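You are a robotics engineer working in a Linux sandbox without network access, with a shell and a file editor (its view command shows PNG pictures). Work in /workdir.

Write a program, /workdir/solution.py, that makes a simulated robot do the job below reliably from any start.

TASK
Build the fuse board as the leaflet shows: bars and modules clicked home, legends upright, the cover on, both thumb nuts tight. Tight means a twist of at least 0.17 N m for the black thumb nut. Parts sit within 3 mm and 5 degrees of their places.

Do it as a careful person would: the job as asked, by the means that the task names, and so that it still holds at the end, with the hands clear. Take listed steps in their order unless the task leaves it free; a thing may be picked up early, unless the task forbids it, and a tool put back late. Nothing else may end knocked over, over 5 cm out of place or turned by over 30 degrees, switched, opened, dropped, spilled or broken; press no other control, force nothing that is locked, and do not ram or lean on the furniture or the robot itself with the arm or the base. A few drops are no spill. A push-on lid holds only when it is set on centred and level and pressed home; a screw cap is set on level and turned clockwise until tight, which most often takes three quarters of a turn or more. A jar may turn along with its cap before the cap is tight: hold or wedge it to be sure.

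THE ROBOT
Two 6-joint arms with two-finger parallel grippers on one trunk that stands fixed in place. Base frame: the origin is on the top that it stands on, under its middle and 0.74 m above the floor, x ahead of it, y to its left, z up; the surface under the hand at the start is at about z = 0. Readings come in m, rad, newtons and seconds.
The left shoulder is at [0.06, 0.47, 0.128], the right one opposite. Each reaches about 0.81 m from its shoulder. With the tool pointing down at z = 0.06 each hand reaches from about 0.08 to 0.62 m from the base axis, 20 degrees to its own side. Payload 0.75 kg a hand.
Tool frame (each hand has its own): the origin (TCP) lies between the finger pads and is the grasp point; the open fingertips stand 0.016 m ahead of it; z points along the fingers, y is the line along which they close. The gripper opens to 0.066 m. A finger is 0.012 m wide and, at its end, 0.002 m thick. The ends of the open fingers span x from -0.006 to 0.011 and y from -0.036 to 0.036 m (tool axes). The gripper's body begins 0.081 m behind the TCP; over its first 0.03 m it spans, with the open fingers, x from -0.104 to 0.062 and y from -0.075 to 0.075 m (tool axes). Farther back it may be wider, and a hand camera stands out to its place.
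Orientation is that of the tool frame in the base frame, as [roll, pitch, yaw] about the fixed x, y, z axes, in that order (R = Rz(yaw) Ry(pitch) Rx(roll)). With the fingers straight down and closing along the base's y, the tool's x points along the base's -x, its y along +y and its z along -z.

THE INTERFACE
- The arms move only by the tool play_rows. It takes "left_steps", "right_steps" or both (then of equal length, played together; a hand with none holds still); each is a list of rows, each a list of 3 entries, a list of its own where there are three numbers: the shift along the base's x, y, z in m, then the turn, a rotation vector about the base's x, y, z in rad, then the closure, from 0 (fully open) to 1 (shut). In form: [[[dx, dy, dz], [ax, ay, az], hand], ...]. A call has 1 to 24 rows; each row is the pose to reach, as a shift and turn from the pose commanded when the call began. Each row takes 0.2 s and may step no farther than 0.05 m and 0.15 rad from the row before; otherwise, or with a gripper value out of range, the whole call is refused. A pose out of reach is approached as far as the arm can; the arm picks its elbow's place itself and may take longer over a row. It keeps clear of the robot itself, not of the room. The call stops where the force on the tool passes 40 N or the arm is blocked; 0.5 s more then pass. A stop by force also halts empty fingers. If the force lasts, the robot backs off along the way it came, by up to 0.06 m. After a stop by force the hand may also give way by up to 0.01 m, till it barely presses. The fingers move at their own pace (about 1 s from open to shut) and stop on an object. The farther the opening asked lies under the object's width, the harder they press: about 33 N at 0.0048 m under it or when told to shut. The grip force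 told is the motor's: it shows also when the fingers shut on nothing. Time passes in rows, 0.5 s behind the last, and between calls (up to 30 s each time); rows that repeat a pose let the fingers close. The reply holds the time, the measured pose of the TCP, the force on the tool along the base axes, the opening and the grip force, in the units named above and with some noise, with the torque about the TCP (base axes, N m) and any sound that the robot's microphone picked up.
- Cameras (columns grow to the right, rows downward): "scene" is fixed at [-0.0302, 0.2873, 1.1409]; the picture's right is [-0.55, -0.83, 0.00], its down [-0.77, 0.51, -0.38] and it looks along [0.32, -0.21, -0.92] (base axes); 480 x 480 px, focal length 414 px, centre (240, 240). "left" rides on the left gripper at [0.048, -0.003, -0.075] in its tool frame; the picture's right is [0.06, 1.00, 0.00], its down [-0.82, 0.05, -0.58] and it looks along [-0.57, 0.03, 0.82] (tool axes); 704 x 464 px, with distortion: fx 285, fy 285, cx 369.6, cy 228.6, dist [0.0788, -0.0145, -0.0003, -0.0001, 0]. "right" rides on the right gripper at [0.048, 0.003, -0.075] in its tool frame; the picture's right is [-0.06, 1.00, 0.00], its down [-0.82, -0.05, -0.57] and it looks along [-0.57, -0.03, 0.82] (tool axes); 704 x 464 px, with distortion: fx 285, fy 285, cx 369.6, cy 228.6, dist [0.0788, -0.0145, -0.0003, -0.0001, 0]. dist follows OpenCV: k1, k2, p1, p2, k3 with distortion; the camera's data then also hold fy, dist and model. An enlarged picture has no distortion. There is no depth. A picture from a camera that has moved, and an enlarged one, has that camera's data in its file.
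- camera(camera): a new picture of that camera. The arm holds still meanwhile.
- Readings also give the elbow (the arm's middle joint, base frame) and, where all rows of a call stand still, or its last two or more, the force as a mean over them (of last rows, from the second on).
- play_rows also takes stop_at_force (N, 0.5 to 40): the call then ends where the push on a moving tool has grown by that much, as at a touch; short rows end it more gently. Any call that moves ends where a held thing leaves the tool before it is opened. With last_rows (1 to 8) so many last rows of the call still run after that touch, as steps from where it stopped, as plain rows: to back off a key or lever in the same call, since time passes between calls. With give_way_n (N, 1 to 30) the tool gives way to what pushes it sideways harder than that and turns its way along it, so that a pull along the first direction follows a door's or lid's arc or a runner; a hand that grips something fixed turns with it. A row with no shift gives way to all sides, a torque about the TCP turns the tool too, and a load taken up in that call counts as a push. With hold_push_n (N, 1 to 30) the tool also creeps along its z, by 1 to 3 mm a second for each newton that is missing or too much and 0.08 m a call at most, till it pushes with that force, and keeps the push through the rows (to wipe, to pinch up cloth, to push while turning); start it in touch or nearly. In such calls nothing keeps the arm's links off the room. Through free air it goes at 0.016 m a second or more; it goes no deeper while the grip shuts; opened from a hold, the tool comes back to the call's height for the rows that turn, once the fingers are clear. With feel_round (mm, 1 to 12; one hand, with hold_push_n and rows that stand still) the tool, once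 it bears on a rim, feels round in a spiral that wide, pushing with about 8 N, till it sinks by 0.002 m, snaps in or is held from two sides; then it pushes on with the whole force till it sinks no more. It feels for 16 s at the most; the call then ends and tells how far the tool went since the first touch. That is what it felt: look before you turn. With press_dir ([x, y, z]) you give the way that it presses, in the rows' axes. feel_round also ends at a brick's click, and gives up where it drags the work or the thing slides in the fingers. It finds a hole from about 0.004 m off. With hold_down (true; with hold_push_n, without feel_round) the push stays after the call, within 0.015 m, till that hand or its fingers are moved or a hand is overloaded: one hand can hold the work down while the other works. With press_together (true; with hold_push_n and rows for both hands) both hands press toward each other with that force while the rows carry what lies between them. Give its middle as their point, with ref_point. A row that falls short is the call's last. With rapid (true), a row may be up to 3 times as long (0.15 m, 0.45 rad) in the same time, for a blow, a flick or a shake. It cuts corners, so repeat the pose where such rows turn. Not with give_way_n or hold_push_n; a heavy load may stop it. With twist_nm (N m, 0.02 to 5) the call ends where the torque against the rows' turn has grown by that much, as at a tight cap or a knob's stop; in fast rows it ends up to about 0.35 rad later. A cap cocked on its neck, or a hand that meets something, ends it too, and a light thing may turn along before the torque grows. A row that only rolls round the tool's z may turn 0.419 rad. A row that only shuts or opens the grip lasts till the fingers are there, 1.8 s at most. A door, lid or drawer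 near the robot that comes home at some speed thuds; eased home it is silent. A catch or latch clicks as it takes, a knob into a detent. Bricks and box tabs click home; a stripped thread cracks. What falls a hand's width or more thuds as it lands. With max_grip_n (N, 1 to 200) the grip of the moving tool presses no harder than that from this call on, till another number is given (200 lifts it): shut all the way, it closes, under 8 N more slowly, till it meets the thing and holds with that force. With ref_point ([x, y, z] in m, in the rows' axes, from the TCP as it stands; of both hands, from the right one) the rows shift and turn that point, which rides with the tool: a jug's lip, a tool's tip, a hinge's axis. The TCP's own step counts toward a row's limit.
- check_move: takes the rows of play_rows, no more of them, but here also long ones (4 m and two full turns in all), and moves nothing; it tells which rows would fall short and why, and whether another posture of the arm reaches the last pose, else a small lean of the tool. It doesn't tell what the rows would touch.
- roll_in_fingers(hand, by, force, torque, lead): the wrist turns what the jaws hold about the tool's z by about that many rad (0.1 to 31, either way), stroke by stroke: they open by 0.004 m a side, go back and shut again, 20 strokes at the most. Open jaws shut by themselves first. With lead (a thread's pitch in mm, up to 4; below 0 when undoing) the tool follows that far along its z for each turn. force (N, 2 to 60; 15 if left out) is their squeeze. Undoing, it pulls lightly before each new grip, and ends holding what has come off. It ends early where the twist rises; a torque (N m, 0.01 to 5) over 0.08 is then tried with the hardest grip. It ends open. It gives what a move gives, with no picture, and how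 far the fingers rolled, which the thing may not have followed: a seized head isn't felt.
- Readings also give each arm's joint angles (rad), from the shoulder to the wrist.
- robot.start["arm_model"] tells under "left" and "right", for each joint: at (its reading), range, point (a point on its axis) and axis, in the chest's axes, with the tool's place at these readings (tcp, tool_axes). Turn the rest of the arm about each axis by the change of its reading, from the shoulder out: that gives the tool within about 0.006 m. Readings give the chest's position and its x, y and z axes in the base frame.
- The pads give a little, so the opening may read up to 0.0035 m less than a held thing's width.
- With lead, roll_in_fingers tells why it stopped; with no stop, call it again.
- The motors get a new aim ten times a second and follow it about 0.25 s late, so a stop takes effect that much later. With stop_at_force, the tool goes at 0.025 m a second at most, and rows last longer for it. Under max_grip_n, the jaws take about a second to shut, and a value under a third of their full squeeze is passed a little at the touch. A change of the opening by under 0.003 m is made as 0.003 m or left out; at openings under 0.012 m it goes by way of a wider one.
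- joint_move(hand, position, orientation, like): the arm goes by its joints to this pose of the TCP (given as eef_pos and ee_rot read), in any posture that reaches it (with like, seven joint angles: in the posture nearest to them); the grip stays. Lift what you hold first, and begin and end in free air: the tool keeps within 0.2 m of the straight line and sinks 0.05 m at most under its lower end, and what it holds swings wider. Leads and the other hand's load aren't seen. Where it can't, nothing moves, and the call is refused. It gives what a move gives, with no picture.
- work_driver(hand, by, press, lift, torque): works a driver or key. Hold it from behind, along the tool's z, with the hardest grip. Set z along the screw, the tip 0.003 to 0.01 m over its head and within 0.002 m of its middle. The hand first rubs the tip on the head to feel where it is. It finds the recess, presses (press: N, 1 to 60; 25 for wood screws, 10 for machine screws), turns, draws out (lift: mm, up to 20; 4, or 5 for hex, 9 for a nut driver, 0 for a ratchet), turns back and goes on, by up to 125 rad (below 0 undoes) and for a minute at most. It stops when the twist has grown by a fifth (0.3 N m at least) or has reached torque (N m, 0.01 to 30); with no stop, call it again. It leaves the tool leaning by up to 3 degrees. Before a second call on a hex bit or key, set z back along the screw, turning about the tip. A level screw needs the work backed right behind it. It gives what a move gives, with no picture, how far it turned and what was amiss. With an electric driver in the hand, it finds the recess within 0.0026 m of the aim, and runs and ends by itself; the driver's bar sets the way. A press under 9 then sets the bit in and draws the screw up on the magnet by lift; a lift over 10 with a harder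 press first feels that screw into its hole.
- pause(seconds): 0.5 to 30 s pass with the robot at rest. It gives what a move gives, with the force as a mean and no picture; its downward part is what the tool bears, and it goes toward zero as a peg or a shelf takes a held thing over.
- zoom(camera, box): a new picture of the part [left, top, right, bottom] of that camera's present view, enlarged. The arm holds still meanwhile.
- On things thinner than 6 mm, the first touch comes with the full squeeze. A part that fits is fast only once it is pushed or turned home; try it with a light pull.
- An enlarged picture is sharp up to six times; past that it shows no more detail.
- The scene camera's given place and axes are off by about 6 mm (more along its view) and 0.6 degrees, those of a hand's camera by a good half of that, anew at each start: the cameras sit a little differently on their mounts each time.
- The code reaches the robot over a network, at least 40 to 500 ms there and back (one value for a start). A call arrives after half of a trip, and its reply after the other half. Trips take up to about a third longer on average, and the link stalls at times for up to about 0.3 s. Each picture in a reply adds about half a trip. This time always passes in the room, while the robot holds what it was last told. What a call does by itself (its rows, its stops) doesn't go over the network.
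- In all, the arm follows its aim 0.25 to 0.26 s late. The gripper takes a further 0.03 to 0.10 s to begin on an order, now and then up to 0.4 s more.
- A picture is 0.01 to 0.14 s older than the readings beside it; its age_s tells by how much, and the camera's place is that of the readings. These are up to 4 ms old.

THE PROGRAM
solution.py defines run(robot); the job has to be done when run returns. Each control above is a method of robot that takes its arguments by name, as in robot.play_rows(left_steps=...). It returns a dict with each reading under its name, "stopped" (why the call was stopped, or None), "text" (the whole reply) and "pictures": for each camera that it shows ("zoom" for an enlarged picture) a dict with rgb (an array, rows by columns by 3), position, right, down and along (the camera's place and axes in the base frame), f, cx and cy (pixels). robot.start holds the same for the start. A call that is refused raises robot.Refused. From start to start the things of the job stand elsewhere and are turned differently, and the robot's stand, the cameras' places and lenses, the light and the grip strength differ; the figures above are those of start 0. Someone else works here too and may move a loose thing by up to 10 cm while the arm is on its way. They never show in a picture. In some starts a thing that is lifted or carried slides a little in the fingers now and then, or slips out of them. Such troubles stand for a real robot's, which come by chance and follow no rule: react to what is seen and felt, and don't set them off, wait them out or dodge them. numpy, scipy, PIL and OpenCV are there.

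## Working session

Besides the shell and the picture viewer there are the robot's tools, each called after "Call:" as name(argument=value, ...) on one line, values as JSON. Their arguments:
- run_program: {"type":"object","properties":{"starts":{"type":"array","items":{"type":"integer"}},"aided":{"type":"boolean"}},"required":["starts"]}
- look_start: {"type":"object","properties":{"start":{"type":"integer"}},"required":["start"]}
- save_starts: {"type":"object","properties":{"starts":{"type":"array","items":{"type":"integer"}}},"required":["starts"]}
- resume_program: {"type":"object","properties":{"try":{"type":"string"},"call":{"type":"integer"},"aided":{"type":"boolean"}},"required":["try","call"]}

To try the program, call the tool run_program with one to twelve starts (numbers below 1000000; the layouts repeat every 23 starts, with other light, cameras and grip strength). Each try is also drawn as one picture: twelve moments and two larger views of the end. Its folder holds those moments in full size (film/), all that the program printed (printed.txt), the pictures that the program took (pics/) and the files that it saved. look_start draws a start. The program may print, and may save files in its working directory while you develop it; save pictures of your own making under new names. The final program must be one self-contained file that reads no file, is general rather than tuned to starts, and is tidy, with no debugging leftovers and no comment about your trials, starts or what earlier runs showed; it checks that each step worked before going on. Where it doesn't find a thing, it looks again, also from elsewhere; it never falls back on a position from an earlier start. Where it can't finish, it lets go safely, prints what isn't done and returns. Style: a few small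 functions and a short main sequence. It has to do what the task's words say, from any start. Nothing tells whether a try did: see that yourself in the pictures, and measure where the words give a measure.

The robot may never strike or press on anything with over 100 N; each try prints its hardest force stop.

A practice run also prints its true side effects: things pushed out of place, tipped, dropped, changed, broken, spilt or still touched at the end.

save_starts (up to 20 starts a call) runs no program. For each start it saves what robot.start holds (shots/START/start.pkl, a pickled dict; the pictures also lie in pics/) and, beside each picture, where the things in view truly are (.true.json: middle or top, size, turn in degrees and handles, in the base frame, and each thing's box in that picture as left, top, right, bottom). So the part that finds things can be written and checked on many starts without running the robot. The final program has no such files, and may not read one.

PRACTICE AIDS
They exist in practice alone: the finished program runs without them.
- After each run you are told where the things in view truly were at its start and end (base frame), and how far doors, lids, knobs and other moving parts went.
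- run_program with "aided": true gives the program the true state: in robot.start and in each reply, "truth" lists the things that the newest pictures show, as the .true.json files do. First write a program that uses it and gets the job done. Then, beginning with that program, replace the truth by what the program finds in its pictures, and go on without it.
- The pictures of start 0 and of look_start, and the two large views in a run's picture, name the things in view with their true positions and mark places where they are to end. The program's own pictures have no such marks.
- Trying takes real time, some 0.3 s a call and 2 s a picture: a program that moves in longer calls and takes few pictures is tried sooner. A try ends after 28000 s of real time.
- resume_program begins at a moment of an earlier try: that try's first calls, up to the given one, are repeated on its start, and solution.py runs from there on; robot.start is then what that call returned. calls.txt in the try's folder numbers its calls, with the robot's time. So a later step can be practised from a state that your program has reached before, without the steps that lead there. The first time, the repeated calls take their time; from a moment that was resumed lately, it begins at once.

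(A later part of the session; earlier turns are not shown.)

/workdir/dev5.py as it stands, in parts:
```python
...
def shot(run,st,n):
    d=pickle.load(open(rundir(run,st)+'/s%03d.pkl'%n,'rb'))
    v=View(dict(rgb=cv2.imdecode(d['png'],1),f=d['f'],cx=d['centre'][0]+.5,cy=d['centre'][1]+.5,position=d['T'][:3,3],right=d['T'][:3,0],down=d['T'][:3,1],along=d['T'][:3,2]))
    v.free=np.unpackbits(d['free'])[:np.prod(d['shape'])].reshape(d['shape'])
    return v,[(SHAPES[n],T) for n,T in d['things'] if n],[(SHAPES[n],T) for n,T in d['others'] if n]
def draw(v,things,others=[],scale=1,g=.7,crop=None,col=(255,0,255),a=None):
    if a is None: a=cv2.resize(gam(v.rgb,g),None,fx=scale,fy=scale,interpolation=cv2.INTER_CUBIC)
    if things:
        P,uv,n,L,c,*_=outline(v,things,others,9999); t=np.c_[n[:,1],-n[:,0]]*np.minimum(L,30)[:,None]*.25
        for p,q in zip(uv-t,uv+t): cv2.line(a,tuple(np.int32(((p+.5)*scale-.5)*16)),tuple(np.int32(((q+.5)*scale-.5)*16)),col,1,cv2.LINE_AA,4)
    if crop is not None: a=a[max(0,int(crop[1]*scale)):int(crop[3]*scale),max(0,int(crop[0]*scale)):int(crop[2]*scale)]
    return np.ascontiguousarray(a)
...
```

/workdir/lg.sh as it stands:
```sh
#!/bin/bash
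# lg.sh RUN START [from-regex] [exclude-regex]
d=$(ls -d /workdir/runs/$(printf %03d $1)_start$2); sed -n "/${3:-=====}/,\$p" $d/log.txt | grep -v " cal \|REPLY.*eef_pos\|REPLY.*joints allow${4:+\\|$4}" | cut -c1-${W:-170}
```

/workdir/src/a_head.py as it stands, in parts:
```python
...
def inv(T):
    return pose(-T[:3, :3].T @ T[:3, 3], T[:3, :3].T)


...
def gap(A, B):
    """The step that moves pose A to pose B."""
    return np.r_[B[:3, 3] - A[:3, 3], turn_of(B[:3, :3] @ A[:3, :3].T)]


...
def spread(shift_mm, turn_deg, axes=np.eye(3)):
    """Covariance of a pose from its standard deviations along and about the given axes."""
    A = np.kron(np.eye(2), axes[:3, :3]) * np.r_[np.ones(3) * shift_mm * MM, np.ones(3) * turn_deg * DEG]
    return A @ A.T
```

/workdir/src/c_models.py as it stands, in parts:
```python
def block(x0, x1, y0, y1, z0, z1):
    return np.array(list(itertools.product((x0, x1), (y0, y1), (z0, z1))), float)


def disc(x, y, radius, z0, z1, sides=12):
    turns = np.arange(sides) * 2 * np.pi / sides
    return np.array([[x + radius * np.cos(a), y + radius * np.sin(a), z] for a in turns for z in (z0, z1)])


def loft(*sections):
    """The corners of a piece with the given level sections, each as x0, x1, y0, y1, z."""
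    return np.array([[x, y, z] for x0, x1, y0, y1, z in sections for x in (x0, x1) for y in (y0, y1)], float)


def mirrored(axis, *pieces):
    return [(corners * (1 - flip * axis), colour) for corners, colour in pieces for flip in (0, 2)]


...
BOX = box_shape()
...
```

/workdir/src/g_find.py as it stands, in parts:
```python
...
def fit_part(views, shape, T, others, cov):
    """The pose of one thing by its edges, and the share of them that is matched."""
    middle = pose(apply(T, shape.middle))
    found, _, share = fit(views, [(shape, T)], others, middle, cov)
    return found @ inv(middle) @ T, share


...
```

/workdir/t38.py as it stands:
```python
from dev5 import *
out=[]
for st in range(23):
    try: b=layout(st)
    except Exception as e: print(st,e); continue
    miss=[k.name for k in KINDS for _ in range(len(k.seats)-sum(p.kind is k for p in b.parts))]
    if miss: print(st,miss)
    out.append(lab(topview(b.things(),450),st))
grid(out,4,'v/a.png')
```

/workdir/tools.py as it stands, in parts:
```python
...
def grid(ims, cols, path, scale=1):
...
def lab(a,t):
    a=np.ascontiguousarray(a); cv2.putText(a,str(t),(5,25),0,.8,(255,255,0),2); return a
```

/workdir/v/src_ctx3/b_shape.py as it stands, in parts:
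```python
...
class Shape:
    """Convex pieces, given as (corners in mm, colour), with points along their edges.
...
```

```bash
cd /workdir; W=170 ./lg.sh 13 7 | head -150
```

```text
   87 c27 ===== grommet 3 130
   87 c27 pick grommet left 0.08 [0.00 1.5 22.5] [0.00 -0.00 -1.0] 0.05
  111 c28 #19 part grommet 0.68 0.93 [-0.23 -0.58 0.01 -0.54 0.13 -0.03]
  115 c30 #20 part grommet 0.70 0.92 [0.88 0.63 0.40 -0.44 -0.01 0.20]
  118 c32 at grasp [-0.41 -0.94 -0.49 -0.00 0.12 0.08]
  120 c33 width 31.8 34.0
  122 c34 set down [464.0 304.0 9.0] 0.00
  126 c35 #21 load grommet 0.66 [0.02 -0.38 0.79 0.07 -0.56 0.15]
  131 c38 down [0.92 0.31 -1.2 0.09 0.03 -0.16]
  134 c41 pick grommet left 30.0 [1.5 0.00 25.7] [-0.50 0.00 -0.87] 0.03
  139 c42 #22 part grommet 0.51 0.91 [0.40 0.23 -0.78 -0.63 0.38 -0.16]
  143 c44 #23 part grommet 0.59 0.84 [-0.21 0.26 0.31 -0.98 0.41 0.04]
  146 c46 at grasp [0.02 1.3 -0.53 0.27 0.21 0.04]
  148 c47 width 10.4 12.0
  157 c50 #24 load grommet 0.57 [-0.30 0.06 2.9 0.32 -0.52 0.19]
  160 c51 #25 load grommet 0.56 [0.19 0.03 -0.29 -0.10 1.0 -0.02]
  160 c51 servo 42.0 [-0.62 0.75 0.28 1.00 0.20 0.03] 0.75
  162 c52 #26 load grommet 0.58 [-0.11 0.00 0.09 -0.01 -0.10 -0.02]
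  162 c52 servo 32.0 [-0.11 1.4 -2.6 0.15 0.35 -0.03] 1.4
  164 c53 #27 load grommet 0.57 [-0.09 -0.01 0.24 0.06 -0.86 -0.04]
  164 c53 servo 29.0 [0.26 -1.5 1.3 -1.0 -0.25 0.09] 1.5
  167 c54 #28 load grommet 0.59 [-0.08 0.01 0.01 -0.09 0.62 0.01]
  167 c54 servo 29.0 [0.62 0.31 1.5 0.58 -0.10 0.15] 0.67
  169 c55 #29 load grommet 0.57 [0.32 0.00 -0.42 -0.03 0.26 -0.01]
  169 c55 servo 29.0 [0.30 0.31 -0.66 0.17 0.04 -0.27] 0.38
  171 c56 in 21.0 [-0.35 -0.32 22.5 0.14 -0.10 -0.32] [0.80 -0.50 2.3] 
  171 c56 #30 load grommet 0.59 [-0.41 -0.01 0.59 0.05 -1.9 -0.02]
  171 c56 seen [-0.34 -1.3 22.2 -1.8 -0.09 -0.31]
  175 c57 in 0.00 [0.08 -2.4 3.0 -0.18 -0.31 -0.09] [-5.6 6.0 0.10] 
  175 c57 #31 load grommet 0.53 [0.18 -0.01 -0.35 0.00 1.8 -0.23]
  175 c57 seen [0.44 -2.2 3.8 1.6 -0.22 0.08]
  178 c59 pushed 12 [-0.05 -3.8 0.40 -0.31 0.04 -0.13] 
  178 c59 #32 load grommet 0.54 [0.03 0.03 0.07 -0.12 -0.66 -0.03]
  178 c59 seen [0.40 -3.4 -0.26 -0.91 -0.05 0.04]
  182 c61 pushed 20 [0.65 -2.8 -0.89 -0.12 0.13 0.24] 
  182 c61 #33 load grommet 0.56 [-0.02 -0.01 0.08 -0.01 -0.42 0.12]
  182 c61 seen [0.43 -3.2 -0.39 -0.58 0.03 0.09]
  186 c63 pushed 28 [0.71 -2.9 -0.81 -0.49 0.02 0.06] 
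  186 c63 #34 load grommet 0.56 [-0.04 -0.03 0.07 0.05 -0.15 0.06]
  186 c63 seen [0.39 -3.3 -0.47 -0.63 0.03 -0.04]
  190 c66 #35 part grommet 0.52 0.57 [0.49 -0.47 0.81 -0.22 -0.18 0.09]
  190 c66 left [0.49 -0.47 0.81 -0.22 -0.18 0.09]
  190 c66 ===== busbar 0 272
  190 c66 pick busbar right 0.57 [16.0 0.00 24.0] [0.00 0.00 -1.0] 0.02
  200 c68 #36 part busbar 0.35 0.95 [-0.79 -1.00 2.2 0.84 0.28 -0.30]
  204 c70 #37 part busbar 0.45 0.94 [-0.01 -1.5 -0.50 0.72 -0.55 -0.05]
  208 c72 at grasp [-0.93 -0.17 -1.4 -0.03 0.03 -0.06]
  209 c73 width 5.0 6.0
  219 c76 #38 load busbar 0.59 [0.50 0.30 -1.4 -0.86 0.65 0.06]
  222 c77 #39 load busbar 0.60 [-0.04 0.02 0.01 -0.04 0.11 0.01]
  222 c77 servo 28.0 [-1.1 -0.26 -3.9 -0.57 0.45 -0.13] 1.3
  224 c78 #40 load busbar 0.59 [-0.08 0.02 0.10 -0.06 -0.08 0.01]
  224 c78 servo 18.0 [0.12 0.01 -1.0 0.10 -0.10 0.07] 0.23
  227 c79 in 7.0 [0.22 0.31 8.7 0.21 -0.13 -0.08] [0.80 1.7 1.0] 
  227 c79 #41 load busbar 0.57 [0.03 -0.01 -0.04 0.00 0.05 0.01]
  227 c79 seen [0.26 0.12 8.1 0.14 -0.04 -0.08]
  229 c80 in 0.00 [0.20 0.04 2.0 0.09 -0.02 -0.07] [0.40 0.00 1.7] 
  229 c80 #42 load busbar 0.52 [0.03 -0.12 0.02 0.29 -0.12 0.00]
  229 c80 seen [0.38 -0.11 2.3 0.21 -0.37 -0.13]
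  233 c82 pushed 12 [0.66 -0.90 0.35 -0.02 -0.17 -0.10] 
  233 c82 #43 load busbar 0.55 [0.07 -0.01 0.13 -0.04 0.36 -0.01]
  233 c82 seen [0.37 -1.1 0.81 -0.37 -0.13 -0.08]
  237 c84 pushed 20 [0.28 -0.98 1.6 -0.16 -0.21 -0.08] 
  237 c84 #44 load busbar 0.54 [0.04 -0.03 0.05 -0.05 0.17 0.04]
  237 c84 seen [0.45 -1.1 0.83 -0.28 -0.16 -0.09]
  241 c86 pushed 28 [0.45 -0.81 0.34 -0.18 -0.20 -0.08] 
  241 c86 #45 load busbar 0.54 [0.04 0.09 -0.04 -0.34 0.18 0.03]
  241 c86 seen [0.36 -1.0 0.88 -0.44 0.12 -0.09]
  245 c89 #46 part busbar 0.51 0.84 [0.42 0.03 0.86 -0.45 0.37 -0.03]
  245 c89 left [0.42 0.03 0.86 -0.45 0.37 -0.03]
  245 c89 ===== black breaker 0 359
  245 c89 pick black breaker right 20.3 [-0.34 0.00 69.3] [-0.34 0.00 -0.94] 0.06
  251 c90 #47 part black breaker 0.66 0.82 [-3.3 -2.0 -4.1 -0.23 0.21 -0.57]
  254 c92 #48 part black breaker 0.63 0.83 [0.35 0.41 -0.58 -0.16 -0.01 0.03]
  258 c94 at grasp [1.3 0.20 -0.15 0.10 -0.03 0.03]
  260 c95 width 44.2 45.0
  266 c97 #49 load black breaker 0.51 [1.9 0.31 -1.0 -0.45 -0.03 -0.32]
  270 c98 #50 load black breaker 0.46 [-1.7 0.22 0.26 -0.29 -2.0 -0.03]
  270 c98 servo 22.0 [0.55 0.83 -2.1 2.0 0.49 -0.08] 0.89
  272 c99 #51 load black breaker 0.45 [-0.00 -0.14 0.02 0.17 -0.00 0.05]
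  272 c99 servo 12.0 [1.8 -0.55 1.1 0.07 -0.33 -0.19] 1.8
  274 c100 #52 load black breaker 0.45 [0.00 -0.02 0.01 0.03 0.01 0.01]
  274 c100 servo 9.0 [-0.71 -0.29 -1.3 0.12 0.18 0.03] 0.71
  277 c101 #53 load black breaker 0.45 [-0.00 -0.04 0.02 0.05 0.00 0.01]
  277 c101 servo 9.0 [-0.41 0.05 0.31 -0.07 0.15 -0.20] 0.44
  279 c102 in 1.0 [-0.15 0.14 4.9 0.16 -0.02 0.14] [1.9 2.0 9.9] 
  279 c102 #54 load black breaker 0.46 [-1.2 -0.05 0.46 0.04 -1.3 0.05]
  279 c102 seen [0.15 2.1 4.6 1.5 -0.11 0.10]
  281 c103 in 0.00 [-0.57 1.6 4.5 0.47 -0.50 0.17] [-2.8 -7.5 1.9] 
  281 c103 #55 load black breaker 0.45 [0.04 -0.07 -0.18 0.05 -0.02 0.02]
  281 c103 seen [0.22 2.0 5.0 0.50 -0.55 0.06]
  285 c105 pushed 12 [-0.60 2.1 3.2 0.20 -0.27 0.12] 
  285 c105 #56 load black breaker 0.50 [1.7 -0.37 -0.32 0.40 2.0 0.12]
  285 c105 seen [0.64 0.23 2.9 -1.8 -0.59 -0.14]
  288 c106 REPLY play_rows None snap 
  289 c107 pushed 20 [1.4 0.78 -0.12 -0.45 -0.09 -0.15] snap
  289 c107 #57 load black breaker 0.49 [0.12 0.21 0.11 -0.17 0.25 -0.06]
  289 c107 seen [0.41 0.43 0.01 -0.66 0.13 -0.04]
  293 c110 #58 part black breaker 0.53 0.82 [0.44 0.46 -0.27 -0.86 0.05 -0.05]
  293 c110 left [0.44 0.46 -0.27 -0.86 0.05 -0.05]
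  293 c110 ===== purple breaker 0 454
  293 c110 pick purple breaker right 20.0 [-0.34 0.00 69.3] [-0.34 0.00 -0.94] 0.06
  298 c111 #59 part purple breaker 0.58 0.87 [-0.40 -0.02 -5.5 0.17 0.52 0.26]
  301 c113 #60 part purple breaker 0.57 0.86 [0.13 -0.22 0.39 0.07 0.06 0.05]
  305 c115 at grasp [1.2 1.5 0.39 0.03 -0.29 0.17]
  307 c116 width 44.2 45.0
  312 c118 #61 load purple breaker 0.46 [2.4 0.69 -0.43 -0.61 -0.20 0.22]
  315 c119 #62 load purple breaker 0.41 [-1.7 -0.03 0.36 0.01 -2.0 0.01]
  315 c119 servo 22.0 [1.6 0.05 -3.6 1.4 0.13 0.23] 1.6
  318 c120 #63 load purple breaker 0.41 [-0.01 -0.03 0.07 0.01 0.01 0.02]
  318 c120 servo 12.0 [0.24 0.14 -0.20 0.40 0.08 -0.10] 0.26
  320 c121 in 1.0 [2.4 -1.2 5.3 0.03 -0.34 -0.22] [-2.2 -4.8 8.1] 
  320 c121 #64 load purple breaker 0.45 [1.7 -0.28 -0.46 0.31 2.0 0.10]
  320 c121 seen [2.5 -2.7 5.6 -1.9 -0.60 -0.37]
  322 c122 in 0.00 [3.4 -0.44 5.1 0.20 -0.02 -0.37] [4.2 4.4 5.2] 
  322 c122 #65 load purple breaker 0.42 [-1.7 -0.01 0.42 0.04 -1.9 -0.03]
  322 c122 seen [3.7 1.6 5.3 2.2 -0.07 -0.35]
  326 c124 pushed 12 [2.0 -2.8 6.5 0.77 -0.02 -0.42] 
  326 c124 #66 load purple breaker 0.42 [-0.01 0.08 0.00 -0.12 -0.01 -0.03]
  326 c124 seen [2.1 -2.2 5.4 0.72 0.15 -0.40]
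  330 c126 pushed 20 [2.6 -2.7 5.6 0.82 0.22 -0.80] 
  330 c126 #67 load purple breaker 0.45 [1.7 -0.10 -0.50 0.11 1.9 0.07]
  330 c126 seen [2.3 -4.0 5.3 -1.2 0.15 -0.93]
  334 c128 pushed 28 [3.2 -3.7 5.9 0.19 0.50 -1.00] 
  334 c128 #68 load purple breaker 0.47 [0.02 -0.10 0.05 0.11 0.06 0.05]
  334 c128 seen [2.4 -3.8 6.1 0.05 0.42 -0.99]
  338 c131 #69 part purple breaker 0.48 0.88 [0.48 -3.9 -0.27 0.20 -0.03 -0.04]
  338 c131 left [0.48 -3.9 -0.27 0.20 -0.03 -0.04]
  338 c131 ===== purple breaker 1 557
  338 c131 pick purple breaker right 9.9 [1.3 0.00 69.0] [-0.17 0.00 -0.98] 0.06
  344 c132 #70 part purple breaker 0.59 0.88 [0.26 -0.32 -3.2 0.33 0.20 -0.17]
  347 c134 #71 part purple breaker 0.59 0.88 [0.55 -0.04 0.39 0.21 -0.15 -0.07]
  350 c136 at grasp [-0.10 0.83 -0.37 0.03 -0.13 -0.45]
  352 c137 width 44.2 45.0
  358 c139 #72 load purple breaker 0.47 [0.71 0.20 -0.46 -0.28 -0.26 -0.48]
  362 c140 #73 load purple breaker 0.45 [-0.00 -0.07 0.35 0.15 0.12 0.10]
  362 c140 servo 22.0 [-0.05 -4.3 -9.5 -1.0 0.48 -0.45] 4.6
  364 c141 REPLY play_rows None snap 
  364 c141 #74 load purple breaker 0.44 [0.71 -0.27 -0.76 0.12 0.43 0.07]
  364 c141 servo 12.0 [3.3 0.27 4.7 0.17 -0.51 -0.14] 3.3
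  366 c142 #75 load purple breaker 0.44 [0.04 -0.05 -0.18 0.02 -0.03 0.03]
  366 c142 servo 9.0 [-1.4 0.23 0.76 -0.12 -0.05 0.04] 1.4
  369 c143 #76 load purple breaker 0.46 [-0.02 -0.02 0.20 0.09 0.06 -0.01]
  369 c143 servo 9.0 [0.74 -0.42 -0.60 0.04 -0.06 -0.03] 0.74
  371 c144 #77 load purple breaker 0.45 [-0.11 0.34 0.65 -0.24 0.16 -0.08]
  371 c144 servo 9.0 [-2.4 0.65 -0.99 -0.18 0.27 0.25] 2.5
  373 c145 #78 load purple breaker 0.44 [-0.00 -0.00 -0.03 0.02 -0.02 0.02]
  373 c145 servo 9.0 [1.5 -1.4 -1.3 -0.22 0.14 -0.33] 1.6
  375 c146 in 1.0 [1.7 0.12 5.0 0.12 -0.33 -0.09] [1.7 1.0 5.9] 
  375 c146 #79 load purple breaker 0.45 [0.10 -0.34 -0.64 0.23 -0.16 0.08]
```

```bash
cd /workdir; python t38.py; cat x_fric.py | head -60
```

```text
6 ['green earth bar']
10 ['blue neutral bar']
13 ['grommet']
14 ['grey blank']
15 ['green earth bar']
21 ['green earth bar']
def run(robot):
    bench = DEV['bench'] = Bench(robot)
    rng = np.random.default_rng(1); out = []
    tip = pose(.06 * Z)
    for arm in bench.arms[::-1]:
        park(bench, bench.other(arm))
        for y in ((-.02,) if arm.side == "right" else (.11,)):
            T0 = min((pose([.305, y, .15], rot(Z * a * DEG) @ rot(Y * np.pi)) for a in (90, -90)), key=lambda T: strain(arm, T))
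            travel(bench, arm, arm.solve(T0))
            for k in range(42):
                S, D = k % 2, k % 3
                T = shifted(T0, rng.normal(0, .004, 3)); end = shifted(T, -.005 * Z)
                arm.move(arm.line(shifted(T, .02 * Z)))
                qg = arm.solve(T)
                if D == 2:
                    qe = arm.solve(end); J = slope(lambda q: arm.tool(q) @ tip, qe); qg = qe + np.eye(6)[1] * .005 / J[2, 1]; T = arm.tool(qg)
                arm.move(arm.line(T)); errs = []
                for n in range(16):
                    e = gap(arm.tool() @ tip, T @ tip); errs.append(e)
                    if abs(e[:2]).max() < .6 * MM and abs(e[2]) < 2 * MM and abs(e[3:]).max() < .6 * DEG: break
                    if S == 0: arm.play([arm.aim + .8 * (qg - arm.q)])
                    else:
                        W = 1 / (np.array([.5, .5, 2, .6, .6, .3]) * U); J = slope(lambda q: arm.tool(q) @ tip, arm.q) * W[:, None]
                        dq = np.linalg.solve(J.T @ J + np.diag(1 / np.array([.008, .004, .008, .008, .008, .008]) ** 2), J.T @ (e * W))
                        arm.play([arm.aim + dq])
                if D == 0: arm.bias[:] = 0; arm.follow(arm.line(end, .002))
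                elif D == 1:
                    dq = arm.solve(shifted(arm.tool(), -.005 * Z)) - arm.q
                    arm.play([arm.aim + dq * t for t in (.33, .66, 1)])
                else:
                    aim = arm.aim.copy(); aim[1] = qe[1] + lead(qe, 1)[1] - .004
                    arm.play([arm.aim + (aim - arm.aim) * t for t in (.33, .66, 1)])
                out.append((arm.side, S, D, np.array(errs), gap(end @ tip, arm.tool() @ tip)))
    pickle.dump(out, open("fric.pkl", "wb"))
```

View /workdir/v/a.png

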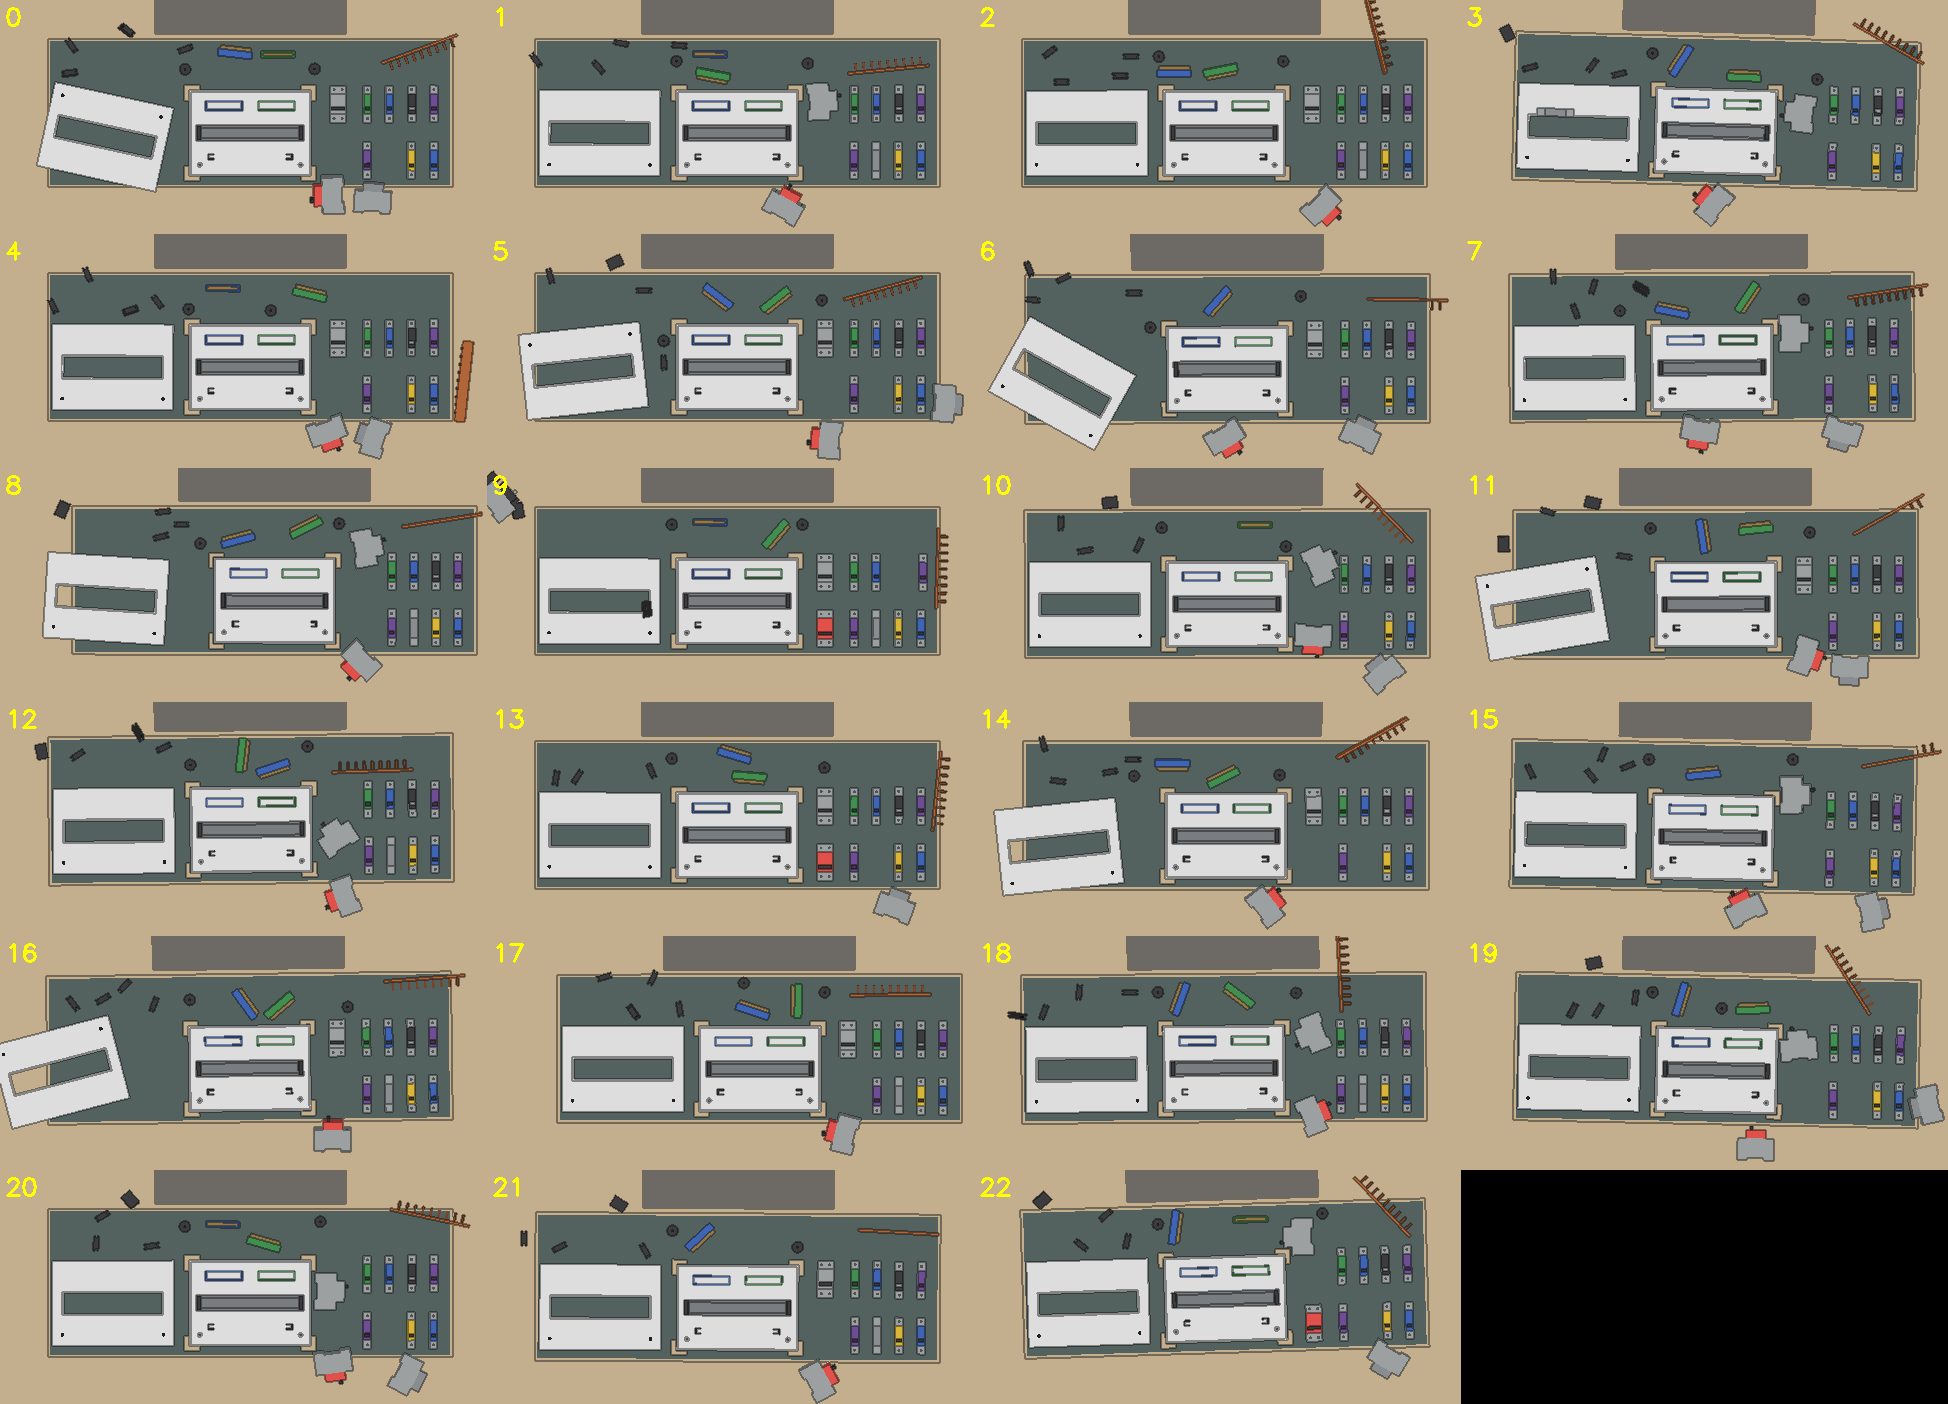

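```bash
cd /workdir; cat > t42.py <<'E'
from dev5 import *
out=[]
for n in (49,50,54,56,61,62,64,65):
    v,th,ot=shot(13,7,n); out.append(lab(draw(v,th[:1],ot,1,.6),n)[:,130:560])
grid(out,4,'v/a.png')
E
OMP_NUM_THREADS=1 python t42.py
```

```text
(no output)
```

View /workdir/v/a.png

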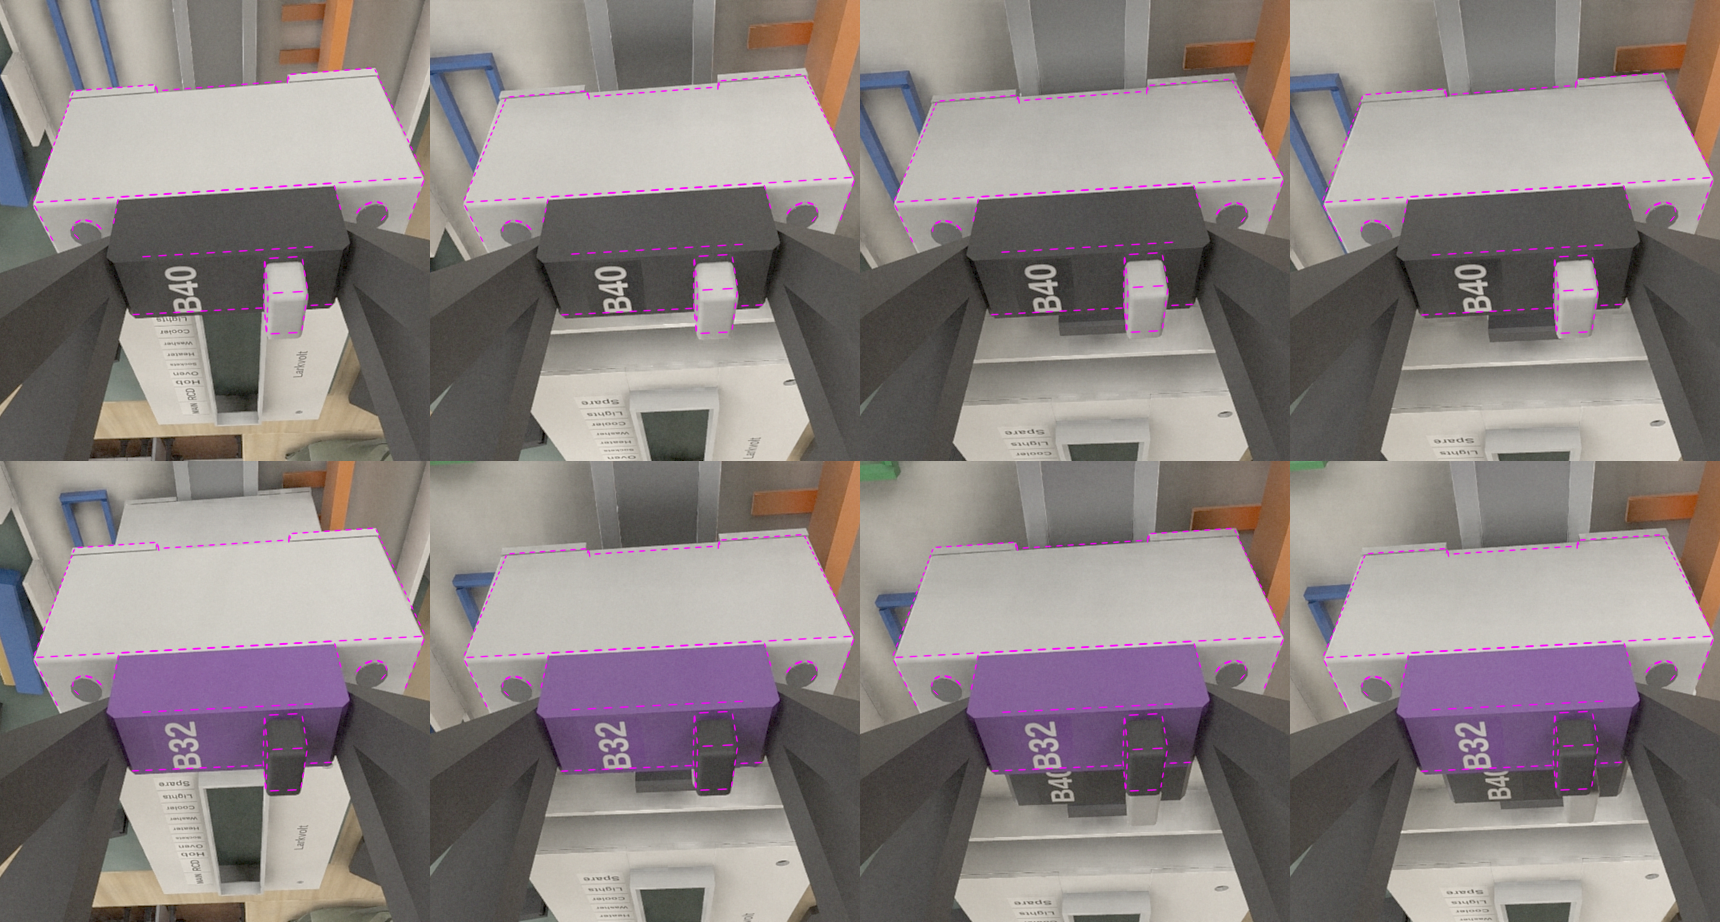

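```bash
cd /workdir; cat > t42.py <<'E'
from dev5 import *
out=[]
for n in (49,50,61,62):
    v,th,ot=shot(13,7,n); out+=[draw(v,[],ot,3,1,(170,55,530,125)),draw(v,th[:1],ot,3,1,(170,55,530,125))] if n<60 else [draw(v,th[:1],ot,3,1,(170,55,530,125))]
grid(out,1,'v/a.png')
E
OMP_NUM_THREADS=1 python t42.py
```

```text
(no output)
```

View /workdir/v/a.png

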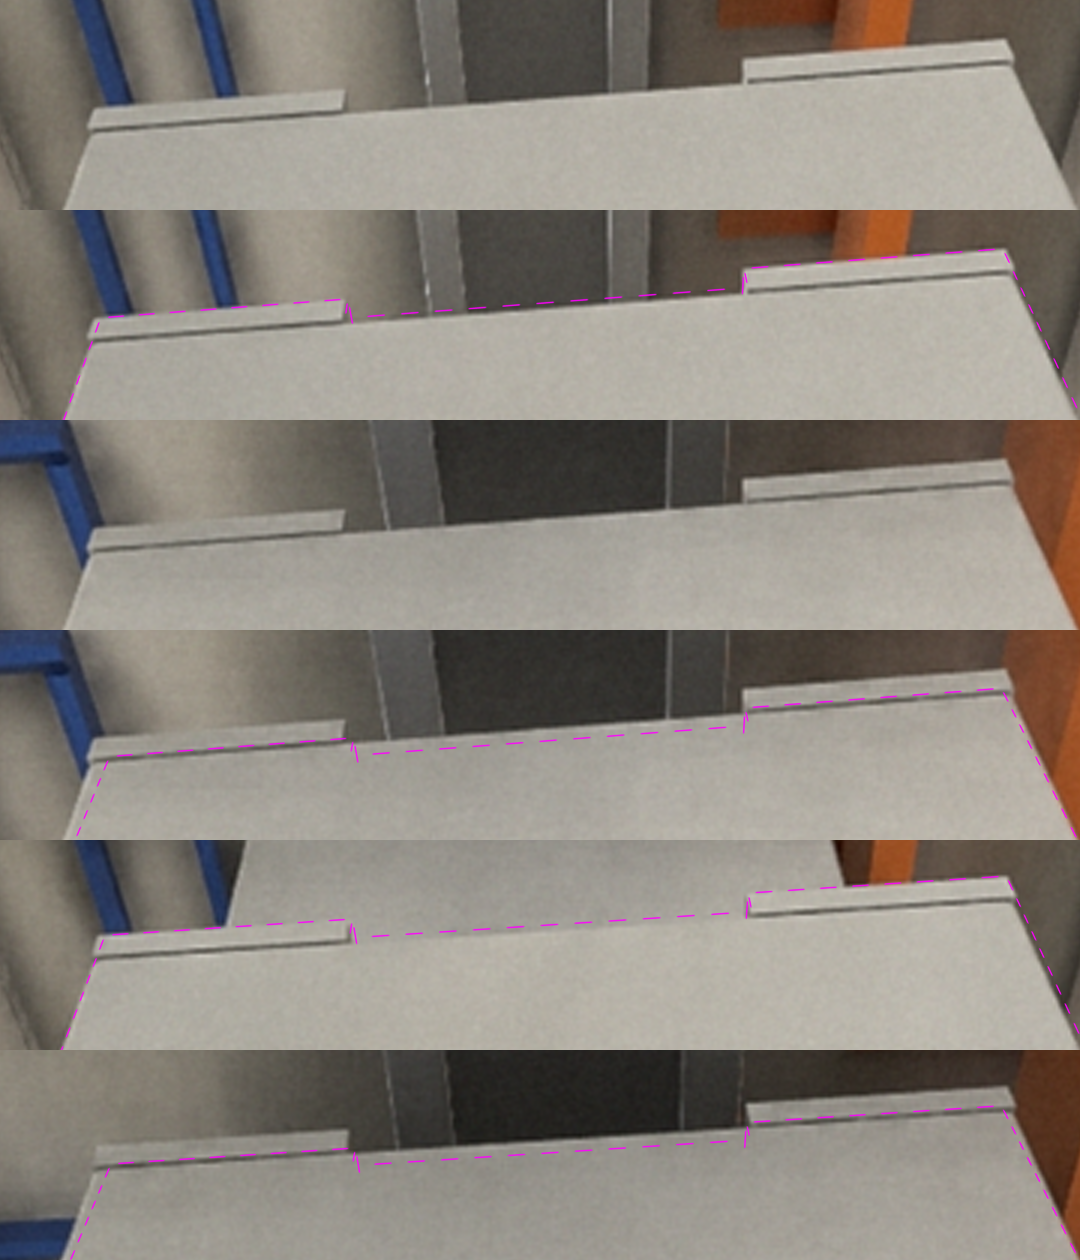

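```bash
cd /workdir; cat > t43.py <<'E'
from dev5 import *
def mshape(colour,ways,bev,ch,fy):
    w, lever = 9 * ways - .25, 9 * ways - 2.6
    body=loft((bev-w,w-bev,bev-41,41-bev,5),(-w,w,-41,41,5+bev),(-w,w,-41,41,49)) if bev else block(-w,w,-41,41,5,49)
    foot=loft((ch - w, w - ch, fy+ch, 41, 0), (-w, w, fy, 41, ch), (-w, w, fy, 41, 5)) if ch else block(-w,w,fy,41,0,5)
    pieces = [(body, "shell"), (block(-w, w, -22.5, 22.5, 49, 67), colour),*mirrored(Y, (foot, "shell"))]
    pieces += [(block(-lever, lever, -14, -7, 67, 75.5), "shell" if colour == "black" else "black")]
    pieces += [(disc(x, y, 3.5, 49, 49.2, 8), "screw") for x in ((0,), (-9, 9))[ways - 1] for y in (-32, 32)]
    return Shape(pieces)
for cfg in ((0,1.5,18),(1,1.5,18),(1.3,1.5,18),(1,.7,18),(1,0,18)):
    rows=[]
    for ns,col in (((49,50,51,52,53),'black'),((61,62,63),'purple'),((72,73),'purple')):
        S=mshape(col,1,*cfg); G0=None
        for n in ns:
            v,th,ot=shot(13,7,n); T=th[0][1]
            if G0 is None: G0=inv(v.T)@T
            T0=v.T@G0; ot=[(BOX,th[1][1])]+ot
            Tf,sh=fit_part([v],S,T0,ot,spread([1.5,1.5,1.5],[2,2,1]))
            g=gap(np.eye(4),inv(T0)@Tf)/U; rows.append('%.1f/%.1f/%.1f:%.2f'%(g[0],g[2],g[4],sh))
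    print(cfg,' '.join(rows))
E
OMP_NUM_THREADS=1 python t43.py
```

```text
(0, 1.5, 18) 0.5/1.1/-0.4:0.50 -1.2/1.3/1.5:0.47 -1.3/1.2/1.5:0.47 -1.3/1.2/1.5:0.46 -1.3/1.2/1.5:0.46 0.5/1.0/-0.4:0.48 -1.2/1.3/1.5:0.43 -1.2/1.2/1.4:0.42 0.6/1.5/-0.2:0.47 0.1/0.4/-0.5:0.44
(1, 1.5, 18) 0.5/1.1/-0.4:0.52 0.5/1.1/-0.4:0.51 0.5/1.0/-0.5:0.51 0.5/1.0/-0.5:0.50 0.5/1.0/-0.5:0.50 0.5/1.0/-0.4:0.50 0.6/1.2/-0.4:0.47 0.5/1.1/-0.4:0.47 0.6/1.5/-0.2:0.49 0.2/0.3/-0.6:0.45
(1.3, 1.5, 18) 0.6/1.1/-0.5:0.52 0.6/1.1/-0.5:0.50 0.6/1.0/-0.5:0.50 0.6/1.0/-0.6:0.49 0.6/1.0/-0.6:0.49 0.5/1.0/-0.5:0.49 0.6/1.1/-0.5:0.46 0.6/1.0/-0.6:0.46 0.6/1.5/-0.3:0.49 0.2/0.3/-0.6:0.45
(1, 0.7, 18) 0.5/1.1/-0.4:0.50 0.5/1.1/-0.4:0.49 0.5/1.0/-0.4:0.49 0.5/1.0/-0.4:0.48 0.5/1.0/-0.5:0.48 0.4/1.0/-0.4:0.48 0.5/1.1/-0.4:0.46 0.5/1.1/-0.4:0.45 0.5/1.6/-0.1:0.48 0.1/0.4/-0.4:0.44
(1, 0, 18) 0.5/1.1/-0.4:0.50 0.5/1.1/-0.4:0.48 0.5/1.0/-0.5:0.49 0.5/1.0/-0.5:0.48 0.5/1.0/-0.5:0.48 0.5/1.0/-0.4:0.47 0.5/1.1/-0.4:0.45 0.5/1.0/-0.5:0.44 0.5/1.5/-0.2:0.46 0.1/0.4/-0.4:0.41
```

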